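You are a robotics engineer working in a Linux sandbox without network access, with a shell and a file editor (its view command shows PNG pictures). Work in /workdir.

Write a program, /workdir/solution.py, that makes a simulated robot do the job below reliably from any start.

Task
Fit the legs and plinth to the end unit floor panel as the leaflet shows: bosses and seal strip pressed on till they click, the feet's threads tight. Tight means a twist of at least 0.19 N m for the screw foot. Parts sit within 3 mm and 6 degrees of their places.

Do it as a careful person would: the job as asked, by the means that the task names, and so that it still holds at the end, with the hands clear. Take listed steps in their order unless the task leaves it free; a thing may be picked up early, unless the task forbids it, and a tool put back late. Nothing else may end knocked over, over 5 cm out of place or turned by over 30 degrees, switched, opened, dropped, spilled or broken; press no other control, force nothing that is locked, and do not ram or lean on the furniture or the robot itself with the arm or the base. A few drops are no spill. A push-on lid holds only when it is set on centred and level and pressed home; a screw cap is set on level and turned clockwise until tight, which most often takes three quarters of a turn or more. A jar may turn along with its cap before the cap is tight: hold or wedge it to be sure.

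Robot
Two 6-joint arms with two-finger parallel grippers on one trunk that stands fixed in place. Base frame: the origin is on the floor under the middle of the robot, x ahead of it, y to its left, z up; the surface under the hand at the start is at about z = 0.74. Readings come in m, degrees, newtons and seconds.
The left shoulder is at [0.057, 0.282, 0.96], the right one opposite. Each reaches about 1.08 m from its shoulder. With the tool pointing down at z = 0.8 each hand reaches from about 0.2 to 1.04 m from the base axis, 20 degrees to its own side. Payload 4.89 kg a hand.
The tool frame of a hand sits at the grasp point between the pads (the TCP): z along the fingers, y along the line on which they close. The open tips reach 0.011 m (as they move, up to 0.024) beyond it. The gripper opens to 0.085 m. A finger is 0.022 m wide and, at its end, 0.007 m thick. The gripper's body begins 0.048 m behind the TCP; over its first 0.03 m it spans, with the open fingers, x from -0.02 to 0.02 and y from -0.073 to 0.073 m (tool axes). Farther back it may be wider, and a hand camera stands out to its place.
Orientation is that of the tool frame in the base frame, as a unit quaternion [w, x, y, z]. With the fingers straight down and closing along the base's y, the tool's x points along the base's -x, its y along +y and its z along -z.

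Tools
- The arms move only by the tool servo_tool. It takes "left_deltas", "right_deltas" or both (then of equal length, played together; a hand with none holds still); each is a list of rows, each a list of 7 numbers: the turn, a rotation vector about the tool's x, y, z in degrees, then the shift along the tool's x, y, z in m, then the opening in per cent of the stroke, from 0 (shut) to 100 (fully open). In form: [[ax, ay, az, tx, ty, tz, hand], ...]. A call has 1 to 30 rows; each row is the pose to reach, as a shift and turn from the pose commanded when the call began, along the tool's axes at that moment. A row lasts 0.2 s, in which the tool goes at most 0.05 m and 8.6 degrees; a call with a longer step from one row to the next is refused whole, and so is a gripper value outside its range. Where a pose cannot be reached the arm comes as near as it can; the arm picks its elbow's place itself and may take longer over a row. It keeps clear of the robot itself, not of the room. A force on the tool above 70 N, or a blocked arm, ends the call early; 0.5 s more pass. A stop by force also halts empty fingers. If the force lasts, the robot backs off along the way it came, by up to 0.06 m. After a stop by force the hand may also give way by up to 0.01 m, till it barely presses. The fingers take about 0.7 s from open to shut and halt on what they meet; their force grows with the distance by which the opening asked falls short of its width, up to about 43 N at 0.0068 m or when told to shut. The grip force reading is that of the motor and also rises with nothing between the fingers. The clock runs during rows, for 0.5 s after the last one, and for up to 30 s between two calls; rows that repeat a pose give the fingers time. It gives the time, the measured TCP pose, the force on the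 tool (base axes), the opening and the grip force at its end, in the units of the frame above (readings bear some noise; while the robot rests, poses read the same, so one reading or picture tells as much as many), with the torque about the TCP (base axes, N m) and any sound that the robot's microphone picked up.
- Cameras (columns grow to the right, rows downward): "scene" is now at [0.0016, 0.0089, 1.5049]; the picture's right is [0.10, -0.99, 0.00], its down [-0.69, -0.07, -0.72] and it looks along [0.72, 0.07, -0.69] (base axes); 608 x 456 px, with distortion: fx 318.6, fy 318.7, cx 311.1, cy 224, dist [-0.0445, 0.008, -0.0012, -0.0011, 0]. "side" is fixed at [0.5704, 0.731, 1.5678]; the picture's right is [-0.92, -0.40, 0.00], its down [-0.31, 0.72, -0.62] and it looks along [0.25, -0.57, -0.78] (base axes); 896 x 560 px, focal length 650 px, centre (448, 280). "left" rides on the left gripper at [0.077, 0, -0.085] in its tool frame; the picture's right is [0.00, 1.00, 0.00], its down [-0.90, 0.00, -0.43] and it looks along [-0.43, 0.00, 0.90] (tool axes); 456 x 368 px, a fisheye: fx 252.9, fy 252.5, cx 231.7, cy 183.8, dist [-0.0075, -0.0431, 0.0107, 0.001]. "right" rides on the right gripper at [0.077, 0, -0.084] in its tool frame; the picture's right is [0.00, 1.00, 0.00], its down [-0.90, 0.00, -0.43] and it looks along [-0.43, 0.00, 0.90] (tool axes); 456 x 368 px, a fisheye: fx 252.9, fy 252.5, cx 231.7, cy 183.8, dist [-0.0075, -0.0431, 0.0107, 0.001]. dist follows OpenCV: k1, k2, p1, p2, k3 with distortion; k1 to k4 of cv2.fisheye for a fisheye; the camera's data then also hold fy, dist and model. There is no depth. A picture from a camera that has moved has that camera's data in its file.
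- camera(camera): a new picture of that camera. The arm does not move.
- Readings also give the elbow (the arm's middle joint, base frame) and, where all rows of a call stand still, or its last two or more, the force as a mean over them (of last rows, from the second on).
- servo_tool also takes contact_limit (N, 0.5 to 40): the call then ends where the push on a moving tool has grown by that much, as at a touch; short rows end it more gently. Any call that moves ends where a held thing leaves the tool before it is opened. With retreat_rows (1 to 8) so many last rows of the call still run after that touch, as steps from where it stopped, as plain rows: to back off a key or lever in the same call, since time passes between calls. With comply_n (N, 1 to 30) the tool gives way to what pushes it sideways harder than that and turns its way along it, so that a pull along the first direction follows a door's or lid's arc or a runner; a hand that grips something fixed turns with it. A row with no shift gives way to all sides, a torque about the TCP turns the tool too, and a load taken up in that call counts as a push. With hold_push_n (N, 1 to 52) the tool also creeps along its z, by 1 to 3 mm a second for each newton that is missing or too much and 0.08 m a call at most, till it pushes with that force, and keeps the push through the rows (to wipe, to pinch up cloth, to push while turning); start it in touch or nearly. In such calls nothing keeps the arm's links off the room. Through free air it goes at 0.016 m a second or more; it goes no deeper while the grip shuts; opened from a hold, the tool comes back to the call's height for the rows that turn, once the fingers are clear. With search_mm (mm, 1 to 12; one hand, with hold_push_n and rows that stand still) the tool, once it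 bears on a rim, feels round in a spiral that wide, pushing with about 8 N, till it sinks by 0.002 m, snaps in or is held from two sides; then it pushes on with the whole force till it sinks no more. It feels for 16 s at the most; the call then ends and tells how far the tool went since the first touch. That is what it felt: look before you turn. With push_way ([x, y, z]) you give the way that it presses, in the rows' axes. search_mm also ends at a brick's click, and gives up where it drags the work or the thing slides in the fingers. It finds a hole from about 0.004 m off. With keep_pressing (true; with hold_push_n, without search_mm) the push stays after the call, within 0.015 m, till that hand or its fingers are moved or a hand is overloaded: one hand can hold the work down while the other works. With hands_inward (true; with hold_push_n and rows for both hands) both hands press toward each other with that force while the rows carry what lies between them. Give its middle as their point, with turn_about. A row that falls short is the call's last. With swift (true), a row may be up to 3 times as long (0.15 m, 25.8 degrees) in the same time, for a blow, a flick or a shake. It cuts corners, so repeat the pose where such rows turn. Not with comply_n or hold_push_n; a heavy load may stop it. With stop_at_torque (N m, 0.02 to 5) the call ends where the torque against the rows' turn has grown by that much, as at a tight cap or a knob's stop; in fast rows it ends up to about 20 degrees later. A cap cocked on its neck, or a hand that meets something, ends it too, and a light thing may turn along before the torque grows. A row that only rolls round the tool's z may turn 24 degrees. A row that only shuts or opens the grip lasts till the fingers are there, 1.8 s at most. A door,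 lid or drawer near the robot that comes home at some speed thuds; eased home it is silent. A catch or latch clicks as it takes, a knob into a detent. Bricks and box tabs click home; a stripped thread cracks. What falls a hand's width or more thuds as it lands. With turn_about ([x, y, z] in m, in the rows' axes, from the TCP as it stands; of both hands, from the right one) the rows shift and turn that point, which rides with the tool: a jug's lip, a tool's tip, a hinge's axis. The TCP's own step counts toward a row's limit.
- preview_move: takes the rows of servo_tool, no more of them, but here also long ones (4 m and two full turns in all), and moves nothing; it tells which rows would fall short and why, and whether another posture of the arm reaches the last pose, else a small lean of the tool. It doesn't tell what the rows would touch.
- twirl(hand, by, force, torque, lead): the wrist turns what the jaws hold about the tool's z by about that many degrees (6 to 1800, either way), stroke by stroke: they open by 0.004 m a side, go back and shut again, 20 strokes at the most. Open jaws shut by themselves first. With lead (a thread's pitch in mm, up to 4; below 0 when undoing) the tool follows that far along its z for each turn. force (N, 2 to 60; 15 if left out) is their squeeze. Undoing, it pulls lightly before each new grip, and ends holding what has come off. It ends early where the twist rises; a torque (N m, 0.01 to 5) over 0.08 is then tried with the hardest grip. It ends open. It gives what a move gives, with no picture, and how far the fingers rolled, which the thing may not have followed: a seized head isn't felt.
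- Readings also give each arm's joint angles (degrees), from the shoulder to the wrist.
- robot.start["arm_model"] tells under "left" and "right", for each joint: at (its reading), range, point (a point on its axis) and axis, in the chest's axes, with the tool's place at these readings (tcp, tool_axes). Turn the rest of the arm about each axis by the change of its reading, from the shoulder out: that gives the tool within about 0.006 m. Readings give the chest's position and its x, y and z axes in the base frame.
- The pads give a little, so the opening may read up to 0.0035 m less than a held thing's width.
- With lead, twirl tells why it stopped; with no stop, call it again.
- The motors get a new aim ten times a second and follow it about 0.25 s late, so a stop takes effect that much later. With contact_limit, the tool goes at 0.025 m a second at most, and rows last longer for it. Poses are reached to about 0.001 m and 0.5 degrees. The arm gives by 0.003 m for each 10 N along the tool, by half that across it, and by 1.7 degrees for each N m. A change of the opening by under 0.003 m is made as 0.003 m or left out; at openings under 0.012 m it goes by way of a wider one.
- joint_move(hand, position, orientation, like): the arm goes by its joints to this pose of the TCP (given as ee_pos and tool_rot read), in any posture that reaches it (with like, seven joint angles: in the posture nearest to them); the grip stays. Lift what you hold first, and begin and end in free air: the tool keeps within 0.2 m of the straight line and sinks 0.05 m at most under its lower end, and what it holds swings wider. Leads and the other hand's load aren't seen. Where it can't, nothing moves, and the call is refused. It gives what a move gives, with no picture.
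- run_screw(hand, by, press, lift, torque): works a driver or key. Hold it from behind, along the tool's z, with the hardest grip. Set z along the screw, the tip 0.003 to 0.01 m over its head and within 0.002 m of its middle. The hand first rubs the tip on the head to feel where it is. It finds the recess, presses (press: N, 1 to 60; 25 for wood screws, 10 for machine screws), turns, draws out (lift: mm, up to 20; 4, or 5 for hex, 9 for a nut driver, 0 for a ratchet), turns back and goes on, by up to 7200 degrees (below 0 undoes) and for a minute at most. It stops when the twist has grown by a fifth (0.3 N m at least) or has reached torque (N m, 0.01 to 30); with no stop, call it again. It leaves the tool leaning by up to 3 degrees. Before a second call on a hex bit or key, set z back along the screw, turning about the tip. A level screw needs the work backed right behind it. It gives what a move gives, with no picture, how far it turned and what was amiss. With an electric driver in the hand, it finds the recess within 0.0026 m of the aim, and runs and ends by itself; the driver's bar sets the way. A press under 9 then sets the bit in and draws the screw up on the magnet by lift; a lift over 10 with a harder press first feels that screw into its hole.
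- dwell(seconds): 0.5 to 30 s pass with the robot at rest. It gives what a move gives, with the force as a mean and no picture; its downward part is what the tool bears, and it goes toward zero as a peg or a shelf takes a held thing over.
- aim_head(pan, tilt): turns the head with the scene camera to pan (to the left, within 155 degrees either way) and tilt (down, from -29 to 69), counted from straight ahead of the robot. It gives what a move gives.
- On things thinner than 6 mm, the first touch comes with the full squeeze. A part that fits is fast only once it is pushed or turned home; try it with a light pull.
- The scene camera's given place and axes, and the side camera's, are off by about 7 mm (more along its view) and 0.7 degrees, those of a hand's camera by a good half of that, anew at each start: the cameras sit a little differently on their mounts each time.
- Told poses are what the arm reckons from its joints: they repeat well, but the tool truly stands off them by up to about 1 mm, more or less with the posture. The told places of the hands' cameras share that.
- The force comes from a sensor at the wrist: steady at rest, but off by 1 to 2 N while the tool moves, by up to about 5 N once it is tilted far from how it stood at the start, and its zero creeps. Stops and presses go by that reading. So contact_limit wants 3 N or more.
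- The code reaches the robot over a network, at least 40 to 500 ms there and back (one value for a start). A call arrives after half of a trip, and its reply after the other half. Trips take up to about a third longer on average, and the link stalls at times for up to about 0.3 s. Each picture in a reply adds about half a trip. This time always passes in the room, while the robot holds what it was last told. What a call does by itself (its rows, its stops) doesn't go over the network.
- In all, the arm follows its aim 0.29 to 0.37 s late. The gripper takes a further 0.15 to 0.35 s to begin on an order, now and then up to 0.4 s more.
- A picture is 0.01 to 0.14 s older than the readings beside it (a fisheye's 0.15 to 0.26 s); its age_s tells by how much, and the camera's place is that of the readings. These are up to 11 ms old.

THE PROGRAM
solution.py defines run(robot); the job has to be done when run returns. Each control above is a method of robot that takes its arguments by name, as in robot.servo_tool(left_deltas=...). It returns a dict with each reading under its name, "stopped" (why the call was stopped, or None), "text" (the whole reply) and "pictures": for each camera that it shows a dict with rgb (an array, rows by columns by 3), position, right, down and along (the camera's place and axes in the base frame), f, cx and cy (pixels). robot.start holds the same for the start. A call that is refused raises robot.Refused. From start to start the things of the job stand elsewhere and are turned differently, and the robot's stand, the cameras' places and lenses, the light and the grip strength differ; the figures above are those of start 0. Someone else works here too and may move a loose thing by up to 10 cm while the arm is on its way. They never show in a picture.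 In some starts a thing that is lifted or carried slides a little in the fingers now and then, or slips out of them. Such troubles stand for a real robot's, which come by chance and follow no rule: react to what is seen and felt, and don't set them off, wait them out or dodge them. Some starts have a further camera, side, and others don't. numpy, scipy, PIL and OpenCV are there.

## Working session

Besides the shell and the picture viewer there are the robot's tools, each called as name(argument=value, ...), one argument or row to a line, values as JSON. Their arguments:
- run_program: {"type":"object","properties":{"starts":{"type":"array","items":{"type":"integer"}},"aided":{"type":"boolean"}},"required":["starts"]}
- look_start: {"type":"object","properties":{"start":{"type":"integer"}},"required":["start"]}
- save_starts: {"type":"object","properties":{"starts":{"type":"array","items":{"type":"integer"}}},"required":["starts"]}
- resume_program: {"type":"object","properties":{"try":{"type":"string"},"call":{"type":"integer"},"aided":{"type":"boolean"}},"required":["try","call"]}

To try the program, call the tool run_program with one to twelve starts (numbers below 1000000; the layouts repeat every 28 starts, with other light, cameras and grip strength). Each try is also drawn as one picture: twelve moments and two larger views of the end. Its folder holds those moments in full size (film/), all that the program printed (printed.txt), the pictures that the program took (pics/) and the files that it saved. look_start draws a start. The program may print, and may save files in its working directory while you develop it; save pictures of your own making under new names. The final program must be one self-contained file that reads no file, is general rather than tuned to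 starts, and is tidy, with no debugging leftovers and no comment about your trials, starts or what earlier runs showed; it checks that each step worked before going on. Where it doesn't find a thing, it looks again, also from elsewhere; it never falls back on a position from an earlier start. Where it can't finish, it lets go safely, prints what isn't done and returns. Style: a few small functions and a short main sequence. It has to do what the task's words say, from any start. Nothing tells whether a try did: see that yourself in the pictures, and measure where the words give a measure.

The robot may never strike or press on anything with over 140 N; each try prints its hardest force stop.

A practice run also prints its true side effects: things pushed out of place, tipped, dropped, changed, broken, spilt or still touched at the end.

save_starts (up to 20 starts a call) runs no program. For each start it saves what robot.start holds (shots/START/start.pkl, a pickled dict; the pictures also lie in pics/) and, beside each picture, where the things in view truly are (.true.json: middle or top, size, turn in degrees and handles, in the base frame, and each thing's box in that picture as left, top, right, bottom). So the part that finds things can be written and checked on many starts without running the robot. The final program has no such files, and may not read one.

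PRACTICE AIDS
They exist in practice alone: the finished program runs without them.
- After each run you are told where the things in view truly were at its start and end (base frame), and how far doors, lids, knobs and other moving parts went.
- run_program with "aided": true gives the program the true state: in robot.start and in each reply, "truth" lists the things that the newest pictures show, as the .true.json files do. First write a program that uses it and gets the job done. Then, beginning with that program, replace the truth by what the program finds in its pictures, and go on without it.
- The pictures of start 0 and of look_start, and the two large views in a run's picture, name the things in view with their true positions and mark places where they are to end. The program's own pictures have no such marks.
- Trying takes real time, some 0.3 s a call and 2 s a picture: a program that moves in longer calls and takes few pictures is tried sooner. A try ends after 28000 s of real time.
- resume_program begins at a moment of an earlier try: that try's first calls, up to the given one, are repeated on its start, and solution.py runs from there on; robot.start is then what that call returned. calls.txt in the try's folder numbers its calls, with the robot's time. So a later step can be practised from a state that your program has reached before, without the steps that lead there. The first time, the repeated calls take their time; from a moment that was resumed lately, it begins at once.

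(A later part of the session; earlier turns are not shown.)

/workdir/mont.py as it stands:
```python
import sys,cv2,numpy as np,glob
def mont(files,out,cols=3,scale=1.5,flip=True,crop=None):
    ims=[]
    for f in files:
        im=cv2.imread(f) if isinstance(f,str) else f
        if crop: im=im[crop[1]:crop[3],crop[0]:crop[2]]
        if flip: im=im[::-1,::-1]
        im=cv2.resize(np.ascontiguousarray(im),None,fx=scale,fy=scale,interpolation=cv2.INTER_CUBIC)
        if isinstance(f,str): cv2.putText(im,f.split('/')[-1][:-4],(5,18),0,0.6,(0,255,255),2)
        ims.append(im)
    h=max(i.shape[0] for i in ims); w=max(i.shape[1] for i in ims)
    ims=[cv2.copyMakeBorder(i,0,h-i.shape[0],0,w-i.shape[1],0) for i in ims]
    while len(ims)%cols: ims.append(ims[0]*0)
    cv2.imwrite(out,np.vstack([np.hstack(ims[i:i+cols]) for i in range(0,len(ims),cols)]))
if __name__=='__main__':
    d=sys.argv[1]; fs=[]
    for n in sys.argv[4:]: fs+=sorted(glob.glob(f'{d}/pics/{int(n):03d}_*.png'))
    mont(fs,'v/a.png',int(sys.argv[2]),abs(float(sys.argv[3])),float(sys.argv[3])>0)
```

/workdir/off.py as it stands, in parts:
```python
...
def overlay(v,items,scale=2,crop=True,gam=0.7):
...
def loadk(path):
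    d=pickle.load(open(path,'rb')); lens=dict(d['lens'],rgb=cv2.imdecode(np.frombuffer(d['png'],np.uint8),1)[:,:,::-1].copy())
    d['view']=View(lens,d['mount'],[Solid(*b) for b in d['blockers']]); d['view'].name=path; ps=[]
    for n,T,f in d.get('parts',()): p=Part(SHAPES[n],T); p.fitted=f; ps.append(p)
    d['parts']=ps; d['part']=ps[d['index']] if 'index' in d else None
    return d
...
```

run_program(
  starts=[84,91,101,102,103,104,105,107,108,109,110,111],
  aided=true,
)

```text
start 84: the program ran to its end; ended at 1535 s after 745 calls; force stops 0; side effects: none; picture: runs/030_start84/film.png
truly, at the start (base frame, m): end unit floor panel middle [0.788, 0.131, 0.749], turned 89.0 degrees; leg tube middle [0.779, 0.47, 0.805], turned -12.0 degrees; leg tube middle [0.629, 0.367, 0.805], turned -127.0 degrees; leg tube middle [0.766, 0.417, 0.805], turned -90.0 degrees; leg tube middle [0.705, 0.475, 0.805], turned -56.0 degrees; plinth peg ring middle [0.66, -0.274, 0.755], turned 166.0 degrees; plinth peg ring middle [0.737, -0.202, 0.755], turned 5.0 degrees; notched plinth board middle [0.975, 0.0, 0.816], turned -90.0 degrees; plinth vent grille middle [0.948, 0.219, 0.765], turned -105.0 degrees; leg boss middle [0.854, 0.417, 0.768], turned -90.0 degrees; screw foot middle [0.791, -0.104, 0.761], turned 90.0 degrees; leg boss middle [0.854, 0.333, 0.768], turned -90.0 degrees; screw foot middle [0.658, -0.126, 0.761], turned 43.0 degrees; leg boss middle [0.936, 0.417, 0.768], turned -90.0 degrees; screw foot middle [0.908, -0.103, 0.761], turned -11.0 degrees; leg boss middle [0.936, 0.333, 0.768], turned -90.0 degrees
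truly, at the end (base frame, m): end unit floor panel middle [0.788, 0.13, 0.749], turned 90.0 degrees; leg tube middle [0.851, 0.235, 0.828], turned 162.0 degrees; leg tube middle [0.754, 0.025, 0.828], turned 100.0 degrees; leg tube middle [0.756, 0.236, 0.828], turned 111.0 degrees; leg tube middle [0.849, 0.025, 0.828], turned 104.0 degrees; plinth peg ring middle [0.743, 0.236, 0.806], turned 87.0 degrees; plinth peg ring middle [0.741, 0.026, 0.806], turned 87.0 degrees; notched plinth board middle [0.705, 0.13, 0.828], turned 90.0 degrees; plinth vent grille middle [0.698, 0.13, 0.873], turned 89.0 degrees; leg boss middle [0.85, 0.235, 0.769], turned 130.0 degrees; screw foot middle [0.756, 0.236, 0.884], turned 3.0 degrees; leg boss middle [0.755, 0.236, 0.769], turned -97.0 degrees; screw foot middle [0.754, 0.025, 0.884], turned -56.0 degrees; leg boss middle [0.754, 0.026, 0.769], turned -116.0 degrees; screw foot middle [0.849, 0.025, 0.884], turned -121.0 degrees; leg boss middle [0.849, 0.025, 0.769], turned -88.0 degrees
ALL DONE

start 91: the program ran to its end; ended at 1530 s after 724 calls; force stops 0; side effects: none; picture: runs/030_start91/film.png
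truly, at the start (base frame, m): end unit floor panel middle [0.805, 0.168, 0.749], turned 89.0 degrees; leg tube middle [0.75, 0.532, 0.805], turned -128.0 degrees; leg tube middle [0.628, 0.391, 0.805], turned -78.0 degrees; leg tube middle [0.645, 0.525, 0.805], turned -78.0 degrees; leg tube middle [0.655, 0.234, 0.805], turned 147.0 degrees; plinth peg ring middle [0.825, -0.295, 0.755], turned -57.0 degrees; plinth peg ring middle [0.732, -0.163, 0.755], turned -91.0 degrees; notched plinth board middle [0.975, 0.05, 0.816], turned -90.0 degrees; plinth vent grille middle [0.976, 0.277, 0.765], turned -81.0 degrees; leg boss middle [0.854, 0.467, 0.768], turned -90.0 degrees; screw foot middle [0.824, -0.113, 0.761], turned -90.0 degrees; leg boss middle [0.854, 0.383, 0.768], turned -90.0 degrees; screw foot middle [0.703, -0.082, 0.761], turned 157.0 degrees; leg boss middle [0.936, 0.467, 0.768], turned -90.0 degrees; screw foot middle [0.72, -0.24, 0.761], turned 52.0 degrees; leg boss middle [0.936, 0.383, 0.768], turned -90.0 degrees
truly, at the end (base frame, m): end unit floor panel middle [0.804, 0.168, 0.749], turned 89.0 degrees; leg tube middle [0.868, 0.272, 0.828], turned 30.0 degrees; leg tube middle [0.769, 0.064, 0.828], turned 139.0 degrees; leg tube middle [0.864, 0.063, 0.828], turned 85.0 degrees; leg tube middle [0.773, 0.274, 0.828], turned 32.0 degrees; plinth peg ring middle [0.756, 0.064, 0.806], turned 88.0 degrees; plinth peg ring middle [0.76, 0.274, 0.806], turned 89.0 degrees; notched plinth board middle [0.721, 0.169, 0.828], turned 89.0 degrees; plinth vent grille middle [0.714, 0.17, 0.873], turned -91.0 degrees; leg boss middle [0.769, 0.064, 0.769], turned -121.0 degrees; screw foot middle [0.773, 0.274, 0.884], turned 179.0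 degrees; leg boss middle [0.864, 0.062, 0.769], turned -120.0 degrees; screw foot middle [0.769, 0.064, 0.884], turned 49.0 degrees; leg boss middle [0.773, 0.274, 0.769], turned -101.0 degrees; screw foot middle [0.864, 0.063, 0.884], turned 17.0 degrees; leg boss middle [0.868, 0.272, 0.769], turned -84.0 degrees
ALL DONE

start 101: the program ran to its end; ended at 1557 s after 783 calls; force stops 0; side effects: none; picture: runs/030_start101/film.png
truly, at the start (base frame, m): end unit floor panel middle [0.801, 0.015, 0.749], turned -88.0 degrees; leg tube middle [0.734, 0.376, 0.805], turned -113.0 degrees; leg tube middle [0.642, 0.369, 0.805], turned 50.0 degrees; leg tube middle [0.631, 0.266, 0.805], turned -63.0 degrees; leg tube middle [0.766, 0.233, 0.805], turned -90.0 degrees; plinth peg ring middle [0.72, -0.246, 0.755], turned 94.0 degrees; plinth peg ring middle [0.647, -0.329, 0.755], turned -12.0 degrees; notched plinth board middle [0.975, -0.1, 0.816], turned -90.0 degrees; plinth vent grille middle [0.992, 0.139, 0.765], turned -77.0 degrees; leg boss middle [0.854, 0.317, 0.768], turned -90.0 degrees; screw foot middle [0.878, -0.212, 0.761], turned -69.0 degrees; leg boss middle [0.854, 0.233, 0.768], turned -90.0 degrees; screw foot middle [0.812, -0.411, 0.761], turned -1.0 degrees; leg boss middle [0.936, 0.317, 0.768], turned -90.0 degrees; screw foot middle [0.73, -0.357, 0.761], turned 110.0 degrees; leg boss middle [0.936, 0.233, 0.768], turned -90.0 degrees
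truly, at the end (base frame, m): end unit floor panel middle [0.801, 0.015, 0.749], turned -89.0 degrees; leg tube middle [0.742, -0.091, 0.828], turned 26.0 degrees; leg tube middle [0.737, 0.119, 0.828], turned -150.0 degrees; leg tube middle [0.837, -0.089, 0.828], turned 158.0 degrees; leg tube middle [0.832, 0.121, 0.828], turned 141.0 degrees; plinth peg ring middle [0.85, -0.089, 0.806], turned -89.0 degrees; plinth peg ring middle [0.845, 0.121, 0.806], turned -90.0 degrees; notched plinth board middle [0.884, 0.019, 0.828], turned -89.0 degrees; plinth vent grille middle [0.892, 0.019, 0.873], turned -89.0 degrees; leg boss middle [0.832, 0.121, 0.769], turned -110.0 degrees; screw foot middle [0.832, 0.121, 0.884], turned -169.0 degrees; leg boss middle [0.742, -0.091, 0.769], turned -86.0 degrees; screw foot middle [0.737, 0.119, 0.884], turned -42.0 degrees; leg boss middle [0.737, 0.119, 0.769], turned -110.0 degrees; screw foot middle [0.837, -0.089, 0.884], turned 7.0 degrees; leg boss middle [0.837, -0.089, 0.769], turned -102.0 degrees
Trouble: the peg ring is not where it was
ALL DONE

start 102: the program ran to its end; ended at 1576 s after 795 calls; force stops 0; side effects: unit tube on the floor; picture: runs/030_start102/film.png
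truly, at the start (base frame, m): end unit floor panel middle [0.796, 0.039, 0.749], turned -92.0 degrees; leg tube middle [0.684, 0.367, 0.805], turned -90.0 degrees; leg tube middle [0.684, 0.283, 0.805], turned -90.0 degrees; leg tube middle [0.658, 0.426, 0.805], turned 137.0 degrees; leg tube middle [0.625, 0.362, 0.805], turned 6.0 degrees; plinth peg ring middle [0.718, -0.256, 0.755], turned -13.0 degrees; plinth peg ring middle [0.641, -0.205, 0.755], turned -18.0 degrees; notched plinth board middle [0.975, -0.05, 0.816], turned -90.0 degrees; plinth vent grille middle [0.965, 0.167, 0.765], turned -91.0 degrees; leg boss middle [0.854, 0.367, 0.768], turned -90.0 degrees; screw foot middle [0.769, -0.165, 0.761], turned 91.0 degrees; leg boss middle [0.777, 0.425, 0.762], turned 83.0 degrees; screw foot middle [0.831, -0.377, 0.761], turned -118.0 degrees; leg boss middle [0.975, 0.426, 0.762], turned -18.0 degrees; screw foot middle [0.906, -0.213, 0.761], turned -90.0 degrees; leg boss middle [0.936, 0.283, 0.768], turned -90.0 degrees
truly, at the end (base frame, m): end unit floor panel middle [0.795, 0.039, 0.749], turned -92.0 degrees; leg tube middle [0.283, 0.416, 0.017], turned -89.0 degrees; leg tube middle [0.833, 0.142, 0.828], turned -105.0 degrees; leg tube middle [0.738, 0.146, 0.828], turned 34.0 degrees; leg tube middle [0.824, -0.067, 0.828], turned -31.0 degrees; plinth peg ring middle [0.718, -0.256, 0.755], turned -13.0 degrees; plinth peg ring middle [0.641, -0.205, 0.755], turned -18.0 degrees; notched plinth board middle [0.975, -0.05, 0.816], turned -90.0 degrees; plinth vent grille middle [0.965, 0.167, 0.765], turned -91.0 degrees; leg boss middle [0.825, -0.068, 0.769], turned -152.0 degrees; screw foot middle [0.769, -0.165, 0.761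], turned 91.0 degrees; leg boss middle [0.73, -0.064, 0.769], turned -32.0 degrees; screw foot middle [0.831, -0.377, 0.761], turned -118.0 degrees; leg boss middle [0.738, 0.146, 0.769], turned -61.0 degrees; screw foot middle [0.906, -0.213, 0.761], turned -90.0 degrees; leg boss middle [0.833, 0.142, 0.769], turned -113.0 degrees
Trouble: the leg boss does not go in
Trouble: the leg tube does not go in
Trouble: no leg tube was found that a hand can bring to its place
Trouble: no leg tube was found that a hand can bring to its place
Trouble: no leg tube was found that a hand can bring to its place
Trouble: no leg tube was found that a hand can bring to its place
Trouble: no leg tube was found that a hand can bring to its place
GAVE UP no leg tube was found that a hand can bring to its place

start 103: the program ran to its end; ended at 944 s after 449 calls; force stops 0; side effects: none; picture: runs/030_start103/film.png
truly, at the start (base frame, m): end unit floor panel middle [0.798, 0.157, 0.749], turned -91.0 degrees; leg tube middle [0.632, 0.412, 0.805], turned 67.0 degrees; leg tube middle [0.684, 0.383, 0.805], turned -90.0 degrees; leg tube middle [0.769, 0.52, 0.805], turned -6.0 degrees; leg tube middle [0.691, 0.524, 0.805], turned 13.0 degrees; plinth peg ring middle [0.735, -0.086, 0.755], turned 17.0 degrees; plinth peg ring middle [0.632, -0.225, 0.755], turned 64.0 degrees; notched plinth board middle [0.975, 0.05, 0.816], turned -90.0 degrees; plinth vent grille middle [0.979, 0.274, 0.765], turned -80.0 degrees; leg boss middle [0.854, 0.467, 0.768], turned -90.0 degrees; screw foot middle [0.824, -0.113, 0.761], turned -90.0 degrees; leg boss middle [0.854, 0.383, 0.768], turned -90.0 degrees; screw foot middle [0.751, -0.24, 0.761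], turned -34.0 degrees; leg boss middle [0.936, 0.467, 0.768], turned -90.0 degrees; screw foot middle [0.906, -0.113, 0.761], turned -90.0 degrees; leg boss middle [0.936, 0.383, 0.768], turned -90.0 degrees
truly, at the end (base frame, m): end unit floor panel middle [0.798, 0.157, 0.749], turned -91.0 degrees; leg tube middle [0.834, 0.262, 0.828], turned 51.0 degrees; leg tube middle [0.829, 0.051, 0.828], turned -116.0 degrees; leg tube middle [0.734, 0.054, 0.828], turned -101.0 degrees; leg tube middle [0.738, 0.263, 0.828], turned -66.0 degrees; plinth peg ring middle [0.882, 0.109, 0.774], turned -119.0 degrees; plinth peg ring middle [0.846, 0.262, 0.806], turned -91.0 degrees; notched plinth board middle [0.975, 0.05, 0.816], turned -90.0 degrees; plinth vent grille middle [0.979, 0.274, 0.765], turned -80.0 degrees; leg boss middle [0.734, 0.054, 0.769], turned -154.0 degrees; screw foot middle [0.824, -0.113, 0.761], turned -90.0 degrees; leg boss middle [0.739, 0.264, 0.769], turned -68.0 degrees; screw foot middle [0.751, -0.24, 0.761], turned -34.0 degrees; leg boss middle [0.834, 0.262, 0.769], turned -107.0 degrees; screw foot middle [0.906, -0.113, 0.761], turned -90.0 degrees; leg boss middle [0.829, 0.052, 0.769], turned -100.0 degrees
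Trouble: the left arm was stopped: stopped in row 6 (left hand): the held thing left the tool; the commanded pose is now the measured one
Trouble: no peg ring was found that a hand can bring to its place
Trouble: no peg ring was found that a hand can bring to its place
Trouble: no peg ring was found that a hand can bring to its place
Trouble: no peg ring was found that a hand can bring to its place
Trouble: no peg ring was found that a hand can bring to its place
GAVE UP no peg ring was found that a hand can bring to its place

start 104: the program ran to its end; ended at 1506 s after 725 calls; force stops 0; side effects: none; picture: runs/030_start104/film.png
truly, at the start (base frame, m): end unit floor panel middle [0.805, 0.025, 0.749], turned -90.0 degrees; leg tube middle [0.684, 0.317, 0.805], turned -90.0 degrees; leg tube middle [0.636, 0.379, 0.805], turned 8.0 degrees; leg tube middle [0.623, 0.276, 0.805], turned 70.0 degrees; leg tube middle [0.777, 0.378, 0.805], turned 54.0 degrees; plinth peg ring middle [0.749, -0.309, 0.755], turned 3.0 degrees; plinth peg ring middle [0.672, -0.318, 0.755], turned -173.0 degrees; notched plinth board middle [0.975, -0.1, 0.816], turned -90.0 degrees; plinth vent grille middle [0.982, 0.121, 0.765], turned -98.0 degrees; leg boss middle [0.854, 0.317, 0.768], turned -90.0 degrees; screw foot middle [0.778, -0.203, 0.761], turned -75.0 degrees; leg boss middle [0.854, 0.233, 0.768], turned -90.0 degrees; screw foot middle [0.78, -0.395, 0.761], turned -174.0 degrees; leg boss middle [0.936, 0.317, 0.768], turned -90.0 degrees; screw foot middle [0.894, -0.198, 0.761], turned 8.0 degrees; leg boss middle [0.936, 0.233, 0.768], turned -90.0 degrees
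truly, at the end (base frame, m): end unit floor panel middle [0.805, 0.025, 0.749], turned -90.0 degrees; leg tube middle [0.837, 0.131, 0.828], turned 140.0 degrees; leg tube middle [0.742, 0.13, 0.828], turned 163.0 degrees; leg tube middle [0.839, -0.079, 0.828], turned -73.0 degrees; leg tube middle [0.744, -0.08, 0.828], turned -172.0 degrees; plinth peg ring middle [0.85, 0.131, 0.806], turned -89.0 degrees; plinth peg ring middle [0.852, -0.079, 0.806], turned -89.0 degrees; notched plinth board middle [0.888, 0.026, 0.828], turned -90.0 degrees; plinth vent grille middle [0.896, 0.027, 0.873], turned -90.0 degrees; leg boss middle [0.743, 0.13, 0.769], turned -115.0 degrees; screw foot middle [0.837, 0.131, 0.884], turned -171.0 degrees; leg boss middle [0.839, -0.08, 0.769], turned -119.0 degrees; screw foot middle [0.744, -0.08, 0.884], turned 69.0 degrees; leg boss middle [0.838, 0.13, 0.769], turned -109.0 degrees; screw foot middle [0.839, -0.079, 0.884], turned -113.0 degrees; leg boss middle [0.744, -0.08, 0.769], turned -103.0 degrees
ALL DONE

start 105: the program ran to its end; ended at 1629 s after 800 calls; force stops 0; side effects: none; picture: runs/030_start105/film.png
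truly, at the start (base frame, m): end unit floor panel middle [0.815, 0.112, 0.749], turned -89.0 degrees; leg tube middle [0.632, 0.305, 0.805], turned -121.0 degrees; leg tube middle [0.625, 0.454, 0.805], turned -76.0 degrees; leg tube middle [0.766, 0.417, 0.805], turned -90.0 degrees; leg tube middle [0.766, 0.333, 0.805], turned -90.0 degrees; plinth peg ring middle [0.671, -0.114, 0.755], turned 161.0 degrees; plinth peg ring middle [0.666, -0.212, 0.755], turned 28.0 degrees; notched plinth board middle [0.975, 0.0, 0.816], turned -90.0 degrees; plinth vent grille middle [0.953, 0.227, 0.765], turned -88.0 degrees; leg boss middle [0.852, 0.477, 0.762], turned -4.0 degrees; screw foot middle [0.799, -0.328, 0.761], turned 121.0 degrees; leg boss middle [0.854, 0.333, 0.768], turned -90.0 degrees; screw foot middle [0.754, -0.23, 0.761], turned 129.0 degrees; leg boss middle [0.95, 0.471, 0.762], turned 24.0 degrees; screw foot middle [0.871, -0.111, 0.761], turned -29.0 degrees; leg boss middle [0.936, 0.333, 0.768], turned -90.0 degrees
truly, at the end (base frame, m): end unit floor panel middle [0.815, 0.111, 0.749], turned -89.0 degrees; leg tube middle [0.851, 0.008, 0.828], turned 106.0 degrees; leg tube middle [0.756, 0.006, 0.828], turned 118.0 degrees; leg tube middle [0.847, 0.217, 0.828], turned 140.0 degrees; leg tube middle [0.751, 0.216, 0.828], turned 154.0 degrees; plinth peg ring middle [0.859, 0.217, 0.806], turned -89.0 degrees; plinth peg ring middle [0.863, 0.007, 0.806], turned -90.0 degrees; notched plinth board middle [0.897, 0.115, 0.828], turned -89.0 degrees; plinth vent grille middle [0.905, 0.115, 0.873], turned -89.0 degrees; leg boss middle [0.752, 0.215, 0.769], turned -88.0 degrees; screw foot middle [0.756, 0.006, 0.884], turned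 54.0 degrees; leg boss middle [0.851, 0.007, 0.769], turned -148.0 degrees; screw foot middle [0.847, 0.217, 0.884], turned 57.0 degrees; leg boss middle [0.756, 0.005, 0.769], turned -47.0 degrees; screw foot middle [0.851, 0.008, 0.884], turned -127.0 degrees; leg boss middle [0.847, 0.217, 0.769], turned -92.0 degrees
Trouble: the screw foot is not where it was
ALL DONE

start 107: the program ran to its end; ended at 1754 s after 836 calls; force stops 0; side effects: none; picture: runs/030_start107/film.png
truly, at the start (base frame, m): end unit floor panel middle [0.793, 0.053, 0.749], turned -91.0 degrees; leg tube middle [0.647, 0.425, 0.805], turned -95.0 degrees; leg tube middle [0.629, 0.277, 0.805], turned 75.0 degrees; leg tube middle [0.766, 0.367, 0.805], turned -90.0 degrees; leg tube middle [0.631, 0.374, 0.805], turned -93.0 degrees; plinth peg ring middle [0.702, -0.169, 0.755], turned 69.0 degrees; plinth peg ring middle [0.853, -0.382, 0.755], turned 180.0 degrees; notched plinth board middle [0.975, -0.05, 0.816], turned -90.0 degrees; plinth vent grille middle [0.931, -0.096, 0.765], turned -94.0 degrees; leg boss middle [0.854, 0.367, 0.768], turned -90.0 degrees; screw foot middle [0.789, -0.16, 0.761], turned -98.0 degrees; leg boss middle [0.854, 0.283, 0.768], turned -90.0 degrees; screw foot middle [0.764, -0.33, 0.761], turned 94.0 degrees; leg boss middle [0.936, 0.367, 0.768], turned -90.0 degrees; screw foot middle [0.906, -0.213, 0.761], turned -90.0 degrees; leg boss middle [0.936, 0.283, 0.768], turned -90.0 degrees
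truly, at the end (base frame, m): end unit floor panel middle [0.792, 0.053, 0.749], turned -91.0 degrees; leg tube middle [0.729, -0.05, 0.828], turned 46.0 degrees; leg tube middle [0.824, -0.052, 0.828], turned -58.0 degrees; leg tube middle [0.827, 0.158, 0.828], turned 138.0 degrees; leg tube middle [0.732, 0.16, 0.828], turned 88.0 degrees; plinth peg ring middle [0.84, 0.158, 0.806], turned -92.0 degrees; plinth peg ring middle [0.836, -0.052, 0.806], turned -91.0 degrees; notched plinth board middle [0.874, 0.052, 0.828], turned -91.0 degrees; plinth vent grille middle [0.881, 0.052, 0.873], turned -91.0 degrees; leg boss middle [0.732, 0.159, 0.769], turned -136.0 degrees; screw foot middle [0.827, 0.158, 0.884], turned 159.0 degrees; leg boss middle [0.729, -0.051, 0.769], turned -87.0 degrees; screw foot middle [0.824, -0.052, 0.884], turned 5.0 degrees; leg boss middle [0.827, 0.158, 0.769], turned -120.0 degrees; screw foot middle [0.732, 0.16, 0.884], turned 173.0 degrees; leg boss middle [0.824, -0.052, 0.769], turned -89.0 degrees
ALL DONE

start 108: the program ran to its end; ended at 1586 s after 723 calls; force stops 0; side effects: none; picture: runs/030_start108/film.png
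truly, at the start (base frame, m): end unit floor panel middle [0.815, 0.023, 0.749], turned -92.0 degrees; leg tube middle [0.62, 0.199, 0.805], turned 144.0 degrees; leg tube middle [0.822, 0.381, 0.805], turned 167.0 degrees; leg tube middle [0.766, 0.317, 0.805], turned -90.0 degrees; leg tube middle [0.711, 0.379, 0.805], turned -143.0 degrees; plinth peg ring middle [0.703, -0.207, 0.755], turned -111.0 degrees; plinth peg ring middle [0.643, -0.39, 0.755], turned -31.0 degrees; notched plinth board middle [0.975, -0.1, 0.816], turned -90.0 degrees; plinth vent grille middle [0.973, 0.127, 0.765], turned -99.0 degrees; leg boss middle [0.854, 0.317, 0.768], turned -90.0 degrees; screw foot middle [0.734, -0.309, 0.761], turned 136.0 degrees; leg boss middle [0.854, 0.233, 0.768], turned -90.0 degrees; screw foot middle [0.795, -0.405, 0.761], turned 10.0 degrees; leg boss middle [0.936, 0.317, 0.768], turned -90.0 degrees; screw foot middle [0.906, -0.263, 0.761], turned -90.0 degrees; leg boss middle [0.632, 0.353, 0.762], turned -88.0 degrees
truly, at the end (base frame, m): end unit floor panel middle [0.814, 0.022, 0.749], turned -92.0 degrees; leg tube middle [0.851, 0.126, 0.828], turned 29.0 degrees; leg tube middle [0.749, -0.08, 0.828], turned -63.0 degrees; leg tube middle [0.844, -0.083, 0.828], turned 138.0 degrees; leg tube middle [0.755, 0.13, 0.828], turned 1.0 degrees; plinth peg ring middle [0.863, 0.126, 0.806], turned -91.0 degrees; plinth peg ring middle [0.856, -0.084, 0.806], turned -91.0 degrees; notched plinth board middle [0.896, 0.02, 0.828], turned -92.0 degrees; plinth vent grille middle [0.904, 0.02, 0.873], turned -92.0 degrees; leg boss middle [0.756, 0.129, 0.769], turned 130.0 degrees; screw foot middle [0.844, -0.083, 0.884], turned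 33.0 degrees; leg boss middle [0.844, -0.083, 0.769], turned -110.0 degrees; screw foot middle [0.755, 0.13, 0.884], turned -26.0 degrees; leg boss middle [0.851, 0.126, 0.769], turned -114.0 degrees; screw foot middle [0.851, 0.126, 0.884], turned -177.0 degrees; leg boss middle [0.749, -0.081, 0.769], turned 164.0 degrees
ALL DONE

start 109: the program ran to its end; ended at 1691 s after 759 calls; force stops 0; side effects: none; picture: runs/030_start109/film.png
truly, at the start (base frame, m): end unit floor panel middle [0.803, 0.06, 0.749], turned -84.0 degrees; leg tube middle [0.623, 0.276, 0.805], turned 48.0 degrees; leg tube middle [0.644, 0.419, 0.805], turned -162.0 degrees; leg tube middle [0.766, 0.367, 0.805], turned -90.0 degrees; leg tube middle [0.766, 0.283, 0.805], turned -90.0 degrees; plinth peg ring middle [0.678, -0.188, 0.755], turned -148.0 degrees; plinth peg ring middle [0.67, -0.287, 0.755], turned 115.0 degrees; notched plinth board middle [0.975, -0.05, 0.816], turned -90.0 degrees; plinth vent grille middle [0.958, 0.169, 0.765], turned 101.0 degrees; leg boss middle [0.854, 0.367, 0.768], turned -90.0 degrees; screw foot middle [0.799, -0.156, 0.761], turned 56.0 degrees; leg boss middle [0.854, 0.283, 0.768], turned -90.0 degrees; screw foot middle [0.824, -0.297, 0.761], turned -90.0 degrees; leg boss middle [0.993, 0.381, 0.762], turned -96.0 degrees; screw foot middle [0.906, -0.213, 0.761], turned -90.0 degrees; leg boss middle [0.936, 0.283, 0.768], turned -90.0 degrees
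truly, at the end (base frame, m): end unit floor panel middle [0.803, 0.06, 0.749], turned -84.0 degrees; leg tube middle [0.825, 0.167, 0.828], turned -68.0 degrees; leg tube middle [0.752, -0.051, 0.828], turned -9.0 degrees; leg tube middle [0.73, 0.158, 0.828], turned 151.0 degrees; leg tube middle [0.847, -0.042, 0.828], turned 142.0 degrees; plinth peg ring middle [0.837, 0.169, 0.806], turned -84.0 degrees; plinth peg ring middle [0.859, -0.041, 0.806], turned -84.0 degrees; notched plinth board middle [0.884, 0.069, 0.828], turned -84.0 degrees; plinth vent grille middle [0.892, 0.069, 0.873], turned 96.0 degrees; leg boss middle [0.847, -0.041, 0.769], turned 120.0 degrees; screw foot middle [0.825, 0.167, 0.884], turned -36.0 degrees; leg boss middle [0.731, 0.158, 0.769], turned -141.0 degrees; screw foot middle [0.847, -0.042, 0.884], turned -168.0 degrees; leg boss middle [0.752, -0.051, 0.769], turned -127.0 degrees; screw foot middle [0.73, 0.158, 0.884], turned 161.0 degrees; leg boss middle [0.825, 0.168, 0.769], turned -93.0 degrees
ALL DONE

start 110: the program ran to its end; ended at 1643 s after 776 calls; force stops 0; side effects: none; picture: runs/030_start110/film.png
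truly, at the start (base frame, m): end unit floor panel middle [0.8, 0.05, 0.749], turned -90.0 degrees; leg tube middle [0.665, 0.231, 0.805], turned -104.0 degrees; leg tube middle [0.742, 0.422, 0.805], turned 65.0 degrees; leg tube middle [0.934, 0.169, 0.805], turned 5.0 degrees; leg tube middle [0.766, 0.283, 0.805], turned -90.0 degrees; plinth peg ring middle [0.716, -0.153, 0.755], turned 105.0 degrees; plinth peg ring middle [0.626, -0.348, 0.755], turned -72.0 degrees; notched plinth board middle [0.975, -0.05, 0.816], turned -90.0 degrees; plinth vent grille middle [0.987, 0.169, 0.765], turned 101.0 degrees; leg boss middle [0.849, 0.42, 0.762], turned -89.0 degrees; screw foot middle [0.824, -0.213, 0.761], turned -90.0 degrees; leg boss middle [0.854, 0.283, 0.768], turned -90.0 degrees; screw foot middle [0.824, -0.297, 0.761], turned -90.0 degrees; leg boss middle [0.936, 0.367, 0.768], turned -90.0 degrees; screw foot middle [0.724, -0.346, 0.761], turned 177.0 degrees; leg boss middle [0.936, 0.283, 0.768], turned -90.0 degrees
truly, at the end (base frame, m): end unit floor panel middle [0.8, 0.05, 0.749], turned -90.0 degrees; leg tube middle [0.834, -0.055, 0.828], turned 111.0 degrees; leg tube middle [0.738, 0.155, 0.828], turned -133.0 degrees; leg tube middle [0.739, -0.055, 0.828], turned -117.0 degrees; leg tube middle [0.833, 0.155, 0.828], turned 139.0 degrees; plinth peg ring middle [0.846, 0.155, 0.806], turned -91.0 degrees; plinth peg ring middle [0.845, -0.055, 0.806], turned -90.0 degrees; notched plinth board middle [0.882, 0.051, 0.828], turned -90.0 degrees; plinth vent grille middle [0.89, 0.052, 0.873], turned 90.0 degrees; leg boss middle [0.739, -0.055, 0.769], turned 150.0 degrees; screw foot middle [0.833, 0.155, 0.884], turned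 152.0 degrees; leg boss middle [0.738, 0.155, 0.769], turned -141.0 degrees; screw foot middle [0.834, -0.055, 0.884], turned 164.0 degrees; leg boss middle [0.834, -0.055, 0.769], turned -137.0 degrees; screw foot middle [0.738, 0.155, 0.884], turned 73.0 degrees; leg boss middle [0.833, 0.155, 0.769], turned -91.0 degrees
ALL DONE

start 111: the program ran to its end; ended at 1771 s after 774 calls; force stops 0; side effects: none; picture: runs/030_start111/film.png
truly, at the start (base frame, m): end unit floor panel middle [0.796, 0.07, 0.749], turned -90.0 degrees; leg tube middle [0.701, 0.431, 0.805], turned -96.0 degrees; leg tube middle [0.629, 0.36, 0.805], turned 167.0 degrees; leg tube middle [0.766, 0.367, 0.805], turned -90.0 degrees; leg tube middle [0.766, 0.283, 0.805], turned -90.0 degrees; plinth peg ring middle [0.694, -0.202, 0.755], turned 88.0 degrees; plinth peg ring middle [0.628, -0.297, 0.755], turned 54.0 degrees; notched plinth board middle [0.975, -0.05, 0.816], turned -90.0 degrees; plinth vent grille middle [0.953, 0.18, 0.765], turned -71.0 degrees; leg boss middle [0.854, 0.367, 0.768], turned -90.0 degrees; screw foot middle [0.824, -0.213, 0.761], turned -90.0 degrees; leg boss middle [0.854, 0.283, 0.768], turned -90.0 degrees; screw foot middle [0.797, -0.362, 0.761], turned 93.0 degrees; leg boss middle [0.936, 0.367, 0.768], turned -90.0 degrees; screw foot middle [0.908, -0.155, 0.761], turned -31.0 degrees; leg boss middle [0.936, 0.283, 0.768], turned -90.0 degrees
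truly, at the end (base frame, m): end unit floor panel middle [0.795, 0.07, 0.749], turned -90.0 degrees; leg tube middle [0.734, -0.034, 0.828], turned 34.0 degrees; leg tube middle [0.734, 0.176, 0.828], turned 28.0 degrees; leg tube middle [0.828, -0.035, 0.828], turned 135.0 degrees; leg tube middle [0.829, 0.175, 0.828], turned 140.0 degrees; plinth peg ring middle [0.841, 0.175, 0.806], turned -92.0 degrees; plinth peg ring middle [0.841, -0.035, 0.806], turned -93.0 degrees; notched plinth board middle [0.878, 0.07, 0.828], turned -90.0 degrees; plinth vent grille middle [0.886, 0.07, 0.873], turned -90.0 degrees; leg boss middle [0.734, -0.034, 0.769], turned -160.0 degrees; screw foot middle [0.829, 0.175, 0.884], turned 175.0 degrees; leg boss middle [0.734, 0.176, 0.769], turned -128.0 degrees; screw foot middle [0.734, 0.176, 0.884], turned 55.0 degrees; leg boss middle [0.829, 0.175, 0.769], turned -110.0 degrees; screw foot middle [0.828, -0.035, 0.884], turned -111.0 degrees; leg boss middle [0.829, -0.035, 0.769], turned -86.0 degrees
Trouble: the left arm was stopped: stopped in row 8 (left hand): the held thing left the tool; the commanded pose is now the measured one
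ALL DONE
```

```bash
cd /workdir; grep -n -v "still there\|  found\|^   aim" runs/030_start102/log.txt | cut -c1-200 | sed -n 1,175p
```

```text
7:== saved find the parts step 1 call 39 t 79.8
8:k1 reach leg boss left cost 0.1 lean 0 score 0.71 moved [-0.1 -0.3 0.0 0.0 -0.0 -0.0] at [935.8 282.4 758.0] | true [ 0.2  0.6 -0.3]  tilt 0/0
9:  width 0.0415 off [-0.6 0.2 0.2] [0.2 0.0 0.5]
10:  k2 held 0.71 [-0.1 -0.2 0.0 0.0 -1.2 -0.0] | true [-0.5  0.5  0.5]  tilt 0/1
11:  k3 assembly 0.95 [0.3 -0.2 0.1 -0.0 -0.0 -0.0] | true [ 0.5  0.8 -0. ] yaw 0 tilt 0/0
13:    touch [0.5 -0.5 2.0] [0.0 -0.1 1.8]
14:    #55 142s servo_tool {'hold_push_n': 30, 'push_way': [-0.02, -0.0, 1.0]}  heard: snap
15:   home 0 True [0.1 0.3 -4.5] [-6.6 2.7 30.8]
16:  after k4 0.77 [-1.  -0.3  0.2  0.  -0.5  0. ] | true [-0.1  0.2  0.7]  tilt 0/0 t=149
17:== saved fit leg boss 1 step 2 call 60 t 148.6
18:k5 reach leg boss left cost 0.3 lean 10 score 0.69 moved [0.1 -0.1 0.0 0.0 -0.0 -0.0] at [854.0 366.7 757.8] | true [ 0.   0.3 -0. ]  tilt 0/0
19:  width 0.0405 off [-0.3 0.2 0.0] [-0.5 -0.2 1.2]
20:  k6 held 0.76 [-0.5 -0.2 -0.0 -0.3 -0.9 0.1] | true [-0.3  1.   0.3]  tilt 0/0
21:  k7 assembly 0.85 [0.0 -0.3 0.0 0.0 0.0 0.0] | true [-0.5  1.1 -0.1] yaw 0 tilt 0/0
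23:    touch [0.2 -0.4 13.3] [-0.1 0.0 1.3]
25:    touch [0.1 0.2 13.2] [-0.2 0.3 0.9]
27:    touch [-0.4 -0.6 13.3] [0.0 0.0 1.0]
29:    touch [0.1 0.3 13.1] [0.1 0.7 1.0]
31:    touch [-0.2 0.2 13.1] [-0.1 -0.1 1.0]
32:  k8 held 0.44 [1.5 -0.2 0.0 0.3 7.7 -0.0] | true [ 1.1  0.6 -1.1]  tilt 0/7
33:    SLID? 0.46 [-0.3 0.0 3.1 0.3 8.2 -0.1] | true [-1.   1.1  1.7]  tilt 0/8
34:    SLID? 0.59 [2.2 -0.0 2.3 0.3 2.8 -0.1] | true [-0.4  1.   1.3]  tilt 0/2
35:    SLID? 0.64 [3.6 -0.1 2.0 0.1 -0.7 0.0] | true [-0.3  1.   1.2]  tilt 0/0
36:  k9 assembly 0.88 [-0.5 0.1 0.3 0.0 -0.0 0.1] | true [ 0.   1.  -0.3] yaw 0 tilt 0/0
38:    touch [0.8 0.1 1.0] [0.4 0.0 1.7]
39:    #98 211s servo_tool {'hold_push_n': 30, 'push_way': [0.15, -0.0, 0.99]}  heard: snap
40:   home 0 True [0.1 -0.2 -1.6] [-7.3 4.9 30.9]
41:  after k10 0.78 [-0.7 -0.2  0.3  0.1 -0.1 -0. ] | true [0.6 0.2 0.5]  tilt 0/0 t=217
42:== saved fit leg boss 2 step 3 call 103 t 217.3
43:k11 reach leg boss left cost 4.5 lean 25 score 0.60 moved [-0.1 1.1 0.0 0.0 0.0 -3.9] at [974.2 422.3 752.3] | true [ 0.3 -0.8  0.4]  tilt 26/26
44:  width 0.0422 off [-0.5 0.2 -0.3] [-0.6 0.4 1.0]
45:  k12 held 0.60 [-1.6 -0.1 -0.0 -0.0 0.6 0.1] | true [-1.5 -0.2 -0.6]  tilt 0/0
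46:    SLID? 0.61 [0.3 0.1 -2.3 -0.1 0.5 0.1] | true [ 1.1  0.9 -0.7]  tilt 0/0
47:  k13 assembly 0.77 [0.7 0.7 0.2 0.0 0.0 0.1] | true [-0.7  0.3 -0.5] yaw 0 tilt 0/0
49:    touch [0.4 -0.6 11.8] [-1.3 0.2 2.0]
51:    touch [-0.5 -0.4 2.5] [-1.1 0.5 2.9]
52:    #121 258s servo_tool {'hold_push_n': 30, 'push_way': [0.77, 0.01, 0.64]}  heard: snap
53:   home 0 True [0.2 0.2 -1.7] [-3.4 3.9 29.6]
54:  after k14 0.58 [-2.3 -0.  -0.   0.2 -1.7 -0. ] | true [-0.1  0.1  0.2]  tilt 0/0 t=264
55:== saved fit leg boss 3 step 4 call 126 t 264.1
56:k15 reach leg boss left cost 8.2 lean 24 score 0.62 moved [0.1 1.2 0.0 0.0 0.0 0.1] at [777.5 421.7 752.2] | true [ 0.2 -1.1  0.5]  tilt 26/25
57:  width 0.0405 off [0.5 1.1 0.1] [-0.3 -0.1 0.5]
58:  k16 held 0.46 [0.5 -0.1 0.0 -0.2 0.8 0.4] | true [ 4.5 -1.1 -8.3]  tilt 18/1
59:  k17 assembly 0.82 [-0.7 0.0 0.4 0.0 -0.0 -0.1] | true [ 1.   0.3 -0.9] yaw 0 tilt 0/0
61:    touch [0.8 0.1 19.5] [-2.2 1.3 2.9]
63:    touch [-0.3 0.5 18.5] [-2.0 0.5 2.3]
65:    touch [-0.7 0.5 18.3] [-1.1 0.3 1.1]
67:    touch [1.1 -0.1 18.2] [-0.5 1.1 1.1]
69:    touch [-1.3 -1.4 17.7] [-1.9 0.4 1.8]
70:  k18 held 0.51 [-0.2 -0.1 0.0 0.1 0.0 -0.1] | true [ 3.8 -0.6 -8.3]  tilt 14/0
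71:  k19 assembly 0.80 [0.0 0.1 0.2 0.0 -0.0 0.0] | true [ 1.   0.2 -1. ] yaw 0 tilt 0/0
73:    touch [0.3 -0.1 18.4] [-0.4 0.4 0.6]
75:    touch [0.5 0.5 18.1] [-1.7 0.3 1.2]
77:    touch [-0.4 -0.4 18.0] [-1.5 0.7 1.8]
79:    touch [0.5 0.5 18.0] [-0.9 0.7 0.7]
81:    touch [-0.0 -1.3 18.0] [-1.0 0.3 1.0]
83:    touch [0.2 0.7 17.4] [-1.0 1.0 1.0]
85:    touch [-0.0 -1.1 17.6] [-1.4 0.4 1.8]
87:    touch [0.1 1.3 17.8] [-1.7 0.9 1.4]
89:    touch [-0.5 -0.3 17.9] [-0.5 0.0 1.7]
91:    touch [0.8 -0.3 17.4] [-1.3 0.7 0.9]
93:    touch [-1.2 0.3 17.8] [-0.8 -0.2 0.7]
94:  k20 held 0.52 [0.3 0.0 -0.0 0.2 -0.1 -0.3] | true [ 2.4 -0.1 -7.5]  tilt 10/0
95:  k21 assembly 0.82 [0.0 -0.1 0.0 0.0 -0.0 0.0] | true [ 0.9  0.3 -1.1] yaw 0 tilt 0/0
97:    touch [-0.2 -0.2 17.1] [-0.9 0.6 0.4]
99:    touch [0.6 -0.3 17.1] [-2.1 0.6 2.2]
101:    touch [-0.8 0.2 17.1] [-1.4 0.3 1.2]
103:    touch [0.1 0.9 17.2] [-0.6 0.6 1.5]
105:    touch [0.3 -1.5 17.5] [-0.4 0.5 1.2]
107:    touch [1.0 0.3 17.1] [-0.9 1.0 0.9]
109:    touch [0.1 -1.2 16.9] [-0.9 0.4 1.3]
111:    touch [-0.1 1.3 17.2] [-0.9 0.8 1.6]
113:    touch [-0.4 -1.2 17.2] [-1.6 0.1 2.0]
115:    touch [0.3 0.2 16.7] [-1.4 0.7 2.3]
117:    touch [-0.5 0.3 17.4] [-1.2 0.2 1.1]
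119:    touch [0.7 0.3 16.9] [-0.6 0.3 1.4]
121:    touch [-0.3 -1.7 16.8] [-0.6 0.4 2.3]
123:    touch [-0.6 1.5 17.1] [-0.6 0.5 1.1]
125:    touch [-1.1 -1.2 17.2] [-1.1 0.2 1.7]
127:    touch [1.2 1.3 17.3] [0.0 0.2 1.2]
129:    touch [-1.5 -1.9 16.9] [-1.6 0.2 1.8]
131:    touch [0.4 1.3 16.9] [-0.9 1.0 1.7]
133:    touch [-0.2 -1.6 17.0] [-0.9 0.1 1.4]
135:    touch [0.7 0.9 17.1] [-0.8 1.0 1.2]
137:    touch [-0.2 -1.7 17.4] [-0.7 0.7 0.4]
138:Trouble: the leg boss does not go in
139:  k22 held 0.44 [-0.4 -0.2 -0.0 0.5 -2.0 -0.5] | true [-0.3 -1.7 -7.9]  tilt 14/23
140:    SLID? 0.44 [0.7 -0.1 -2.3 -0.3 -0.6 0.4] | true [-0.2  0.8 -9.6]  tilt 14/25
141:    SLID? 0.46 [1.9 -0.0 4.4 0.0 -1.6 -0.0] | true [ 0.  -1.3 -3. ]  tilt 14/24
142:    SLID? 0.48 [-0.3 0.0 -1.2 -0.4 -0.3 0.4] | true [ 0.1 -0.3 -9.1]  tilt 14/25
143:  set down at 11.5958 [-0.9 0.2 1.9]
165:k23 reach leg boss left cost 6.7 lean 24 score 0.62 moved [0.0 1.2 0.0 0.0 0.0 -0.7] at [774.8 424.7 752.2] | true [-0.1 -0.2  0.6]  tilt 26/25
166:  width 0.0405 off [0.1 0.1 -0.8] [-0.2 -0.1 0.8]
167:  k24 held 0.55 [-0.5 0.2 0.0 -0.6 0.6 0.6] | true [-1.6  0.6 -1.5]  tilt 6/1
168:  k25 assembly 0.84 [0.3 0.1 0.9 0.0 -0.0 0.1] | true [ 0.4  0.6 -0.9] yaw 0 tilt 0/0
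170:    touch [-0.1 0.5 4.7] [-0.1 1.1 2.2]
171:    #356 669s servo_tool {'hold_push_n': 30, 'push_way': [0.77, 0.01, 0.63]}  heard: snap
172:   home 0 True [2.3 -0.5 -4.2] [1.8 2.3 30.3]
173:  after k26 0.58 [0.7 0.1 0.  0.1 0.4 0. ] | true [-0.1  0.2  0.1]  tilt 0/0 t=675
174:== saved fit leg boss 4 step 5 call 361 t 675.1
175:== saved lay the seal strip ready step 6 call 361 t 675.1
176:== saved lay the vent grille ready step 7 call 361 t 675.1
177:k27 reach leg tube left cost 0.0 lean 0 score 0.81 moved [-0.2 0.0 0.0 0.0 -0.0 -0.0] at [683.4 282.4 739.8] | true [0.6 0.6 0.2]  tilt 0/0
178:  width 0.0326 off [0.2 -0.1 0.2] [0.0 -0.2 0.1]
179:  k28 held 0.82 [-0.3 -0.2 -0.0 -0.2 -0.0 0.0] | true [-0.3  0.2  0.4]  tilt 1/0
180:  k29 assembly 0.82 [-0.3 -0.6 -0.5 -0.0 0.0 -0.2] | true [-0.3  1.2 -0.4] yaw 0 tilt 0/0
182:    touch [-0.0 0.1 -0.9] [0.5 0.0 0.5]
183:   home 0 False [1.1 -0.4 -0.2] [-0.8 0.4 13.9]
184:  after k30 0.79 [-1.1  0.1  0.   0.1  0.1  0. ] | true [ 0.   0.8 -0.6]  tilt 0/0 t=716
185:== saved fit leg tube 1 step 8 call 383 t 718.5
186:k31 reach leg tube left cost 0.1 lean 9 score 0.75 moved [-0.2 0.0 0.0 -0.0 -0.0 0.0] at [624.5 361.6 740.1] | true [ 0.4  0.4 -0.1]  tilt 0/0
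187:  width 0.0323 off [0.3 0.2 0.4] [-0.1 -0.1 0.9]
188:  k32 held 0.80 [1.1 -0.5 0.0 0.2 -1.0 0.0] | true [ 0.9  1.1 -0.5]  tilt 1/0
189:  k33 assembly 0.83 [-0.4 0.1 -0.1 0.0 -0.0 0.0] | true [ 0.1  1.1 -0.3] yaw 0 tilt 0/0
191:    touch [-0.3 0.2 0.1] [0.0 0.2 1.1]
192:   home 0 False [0.3 -0.0 -0.2] [-1.7 1.1 15.7]
193:  after k34 0.79 [-0.8  0.8 -0.4  0.1  0.1  0. ] | true [-0.1  1.5 -0.1]  tilt 0/0 t=756
194:== saved fit leg tube 2 step 9 call 404 t 758.2
195:k35 reach leg tube left cost 0.0 lean 0 score 0.72 moved [-0.0 0.4 -0.0 0.0 -0.0 -0.0] at [683.5 366.6 739.9] | true [0.5 0.4 0.1]  tilt 0/0
196:  width 0.0326 off [0.6 0.2 -0.6] [0.5 -0.1 0.2]
197:  k36 held 0.66 [-1.5 -0.3 0.0 -0.6 2.2 0.0] | true [  1.3   0.3 -14.6]  tilt 1/2
198:  k37 assembly 0.70 [0.2 -0.1 0.1 0.0 -0.0 0.0] | true [-0.1  1.2 -0.4] yaw 0 tilt 0/0
200:    touch [1.1 0.3 14.4] [0.5 0.3 1.0]
202:    touch [0.1 0.0 14.3] [0.6 -0.1 0.9]
204:    touch [0.5 -0.3 14.2] [0.8 -0.1 1.1]
206:    touch [0.9 0.7 14.3] [0.9 -0.1 0.8]
208:    touch [-0.0 -0.3 14.0] [0.2 -0.5 0.4]
209:  k38 held 0.67 [-0.8 -0.0 0.0 0.1 2.3 -0.0] | true [  1.8  -0.  -14.1]  tilt 1/2
210:  k39 assembly 0.69 [-0.0 0.3 0.1 0.0 -0.0 0.0] | true [-0.   0.9 -0.5] yaw 0 tilt 0/0
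212:    touch [0.3 0.0 14.1] [0.4 -0.5 0.2]
214:    touch [0.4 -0.3 13.9] [0.8 0.0 0.9]
216:    touch [0.2 0.1 14.0] [0.4 -0.1 1.0]
218:    touch [0.9 0.3 14.0] [0.7 -0.5 1.3]
220:    touch [0.5 -0.4 13.8] [0.3 -1.4 0.4]
222:    touch [0.8 0.9 13.9] [1.8 0.2 0.5]
224:    touch [1.1 -0.8 13.9] [-0.2 -0.6 0.7]
226:    touch [0.6 0.5 13.9] [0.7 0.1 1.3]
228:    touch [0.9 -0.8 13.9] [0.4 0.0 0.3]
230:    touch [0.3 0.8 14.1] [1.1 -0.8 2.0]
232:    touch [0.8 -0.6 13.8] [0.2 -0.5 0.8]
233:  k40 held 0.62 [-0.4 0.1 0.0 0.1 3.2 -0.0] | true [  1.7  -0.  -14. ]  tilt 0/2
234:  k41 assembly 0.69 [-0.0 0.0 -0.0 0.0 -0.0 -0.0] | true [-0.   0.9 -0.5] yaw 0 tilt 0/0
236:    touch [0.9 -0.3 13.8] [0.3 -0.3 0.5]
238:    touch [0.8 0.4 13.6] [1.1 -0.1 1.4]
240:    touch [0.6 0.2 16.6] [0.6 -0.3 1.1]
242:    touch [0.8 0.9 16.6] [1.2 0.6 1.1]
244:    touch [-0.2 -0.3 16.4] [1.0 0.2 1.1]
246:    touch [0.5 0.1 16.5] [0.7 0.1 0.6]
248:    touch [0.5 -0.7 16.5] [0.6 -0.1 0.6]
250:    touch [0.8 -0.1 16.4] [0.4 1.3 0.7]
252:    touch [0.6 -0.2 16.5] [-0.1 -0.5 0.7]
254:    touch [0.0 0.1 16.6] [1.4 -0.4 1.3]
256:    touch [0.7 -0.5 16.6] [-0.3 -0.5 1.1]
258:    touch [0.8 0.2 16.6] [0.7 -0.1 0.7]
260:    touch [0.6 -0.5 16.4] [0.1 -0.4 0.7]
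262:    touch [1.6 0.2 16.3] [0.5 0.0 1.1]
264:    touch [-0.2 -0.1 16.2] [0.1 -0.3 1.1]
266:    touch [1.1 0.9 16.3] [1.2 0.8 1.4]
268:    touch [-0.2 -1.4 16.3] [0.7 -0.8 -0.3]
270:    touch [0.0 1.7 16.6] [1.7 0.3 0.9]
272:    touch [0.4 -1.3 16.5] [0.1 -1.5 0.4]
274:    touch [0.7 0.8 16.2] [0.4 0.9 0.5]
276:    touch [1.4 -1.3 15.9] [0.1 -1.1 0.9]
277:Trouble: the leg tube does not go in
278:  k42 held 0.57 [-1.3 -0.1 0.0 0.3 3.0 -0.0] | true [  1.1   0.4 -16.2]  tilt 0/3
279:  set down at 34.2879 [0.2 0.1 0.3]
280:    #578 1024s servo_tool {}  heard: thud
299:k43 reach leg tube left cost 0.1 lean 0 score 0.80 moved [0.6 0.4 -0.0 0.0 -0.0 -0.0] at [658.2 425.6 740.0] | true [-0.2  0.4 -0. ]  tilt 0/0
300:  width 0.0323 off [0.6 -0.3 0.2] [-0.3 -0.1 0.5]
301:  k44 held 0.83 [-0.1 -0.3 0.0 0.4 -0.2 0.0] | true [-0.1  0.5  0.4]  tilt 1/0
302:  k45 assembly 0.70 [0.1 0.0 0.2 0.0 0.0 0.0] | true [-0.1  0.9 -0.2] yaw 0 tilt 0/0
304:    touch [-0.1 -0.2 -0.4] [0.0 -0.3 0.1]
305:   home 0 False [0.9 -0.8 -0.2] [-0.5 -1.1 15.7]
306:  after k46 0.81 [-1.2  0.5 -0.8 -0.1  0.1  0. ] | true [ 0.2  0.7 -0.4]  tilt 0/0 t=1170
307:== saved fit leg tube 3 step 10 call 641 t 1172.1
```

```bash
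cd /workdir && export OMP_NUM_THREADS=1 && cat t_m2.py; cat > t_l.py <<'E'
from off import *
ims=[]
for a in sys.argv[1:]:
    r,k=a.split(':'); d=loadk(glob.glob('runs/*_start%s/k%03d_*.pkl'%(r,int(k)))[-1]); v=d['view']
    im=overlay(v,[(d['part'].shape,d['nominal'] if 'nominal' in d else d['pose'])],scale=2,crop=False)
    ims.append(im[200:736,190:720])
while len(ims)%3: ims.append(ims[0]*0)
cv2.imwrite('v/a.png',np.vstack([np.hstack(ims[i:i+3]) for i in range(0,len(ims),3)]))
E
python3 t_l.py 102:6 102:8 102:16 102:28 102:36 102:24
```

```text
from off import *
ims=[]
def crop(v,sh,T,scale,size=400,gam=.5):
    im=overlay(v,[(sh,T)],scale=scale,crop=False,gam=gam); c=(v.project(apply(T,[sh.middle]))[0]*scale).astype(int); h=size//2
    return np.pad(im,((h,h),(h,h),(0,0)))[c[1]:c[1]+size,c[0]:c[0]+size]
if __name__=='__main__':
  for k in sys.argv[1:]:
    d=loadk(glob.glob('runs/%s/k%03d_*.pkl'%(k.split(':')[0],int(k.split(':')[1])))[0]); p=d['part']; ims.append(crop(d['view'],p.shape,d['pose'],2.6))
  while len(ims)%4: ims.append(ims[0]*0)
  cv2.imwrite('v/a.png',np.vstack([np.hstack(ims[i:i+4]) for i in range(0,len(ims),4)]))
```

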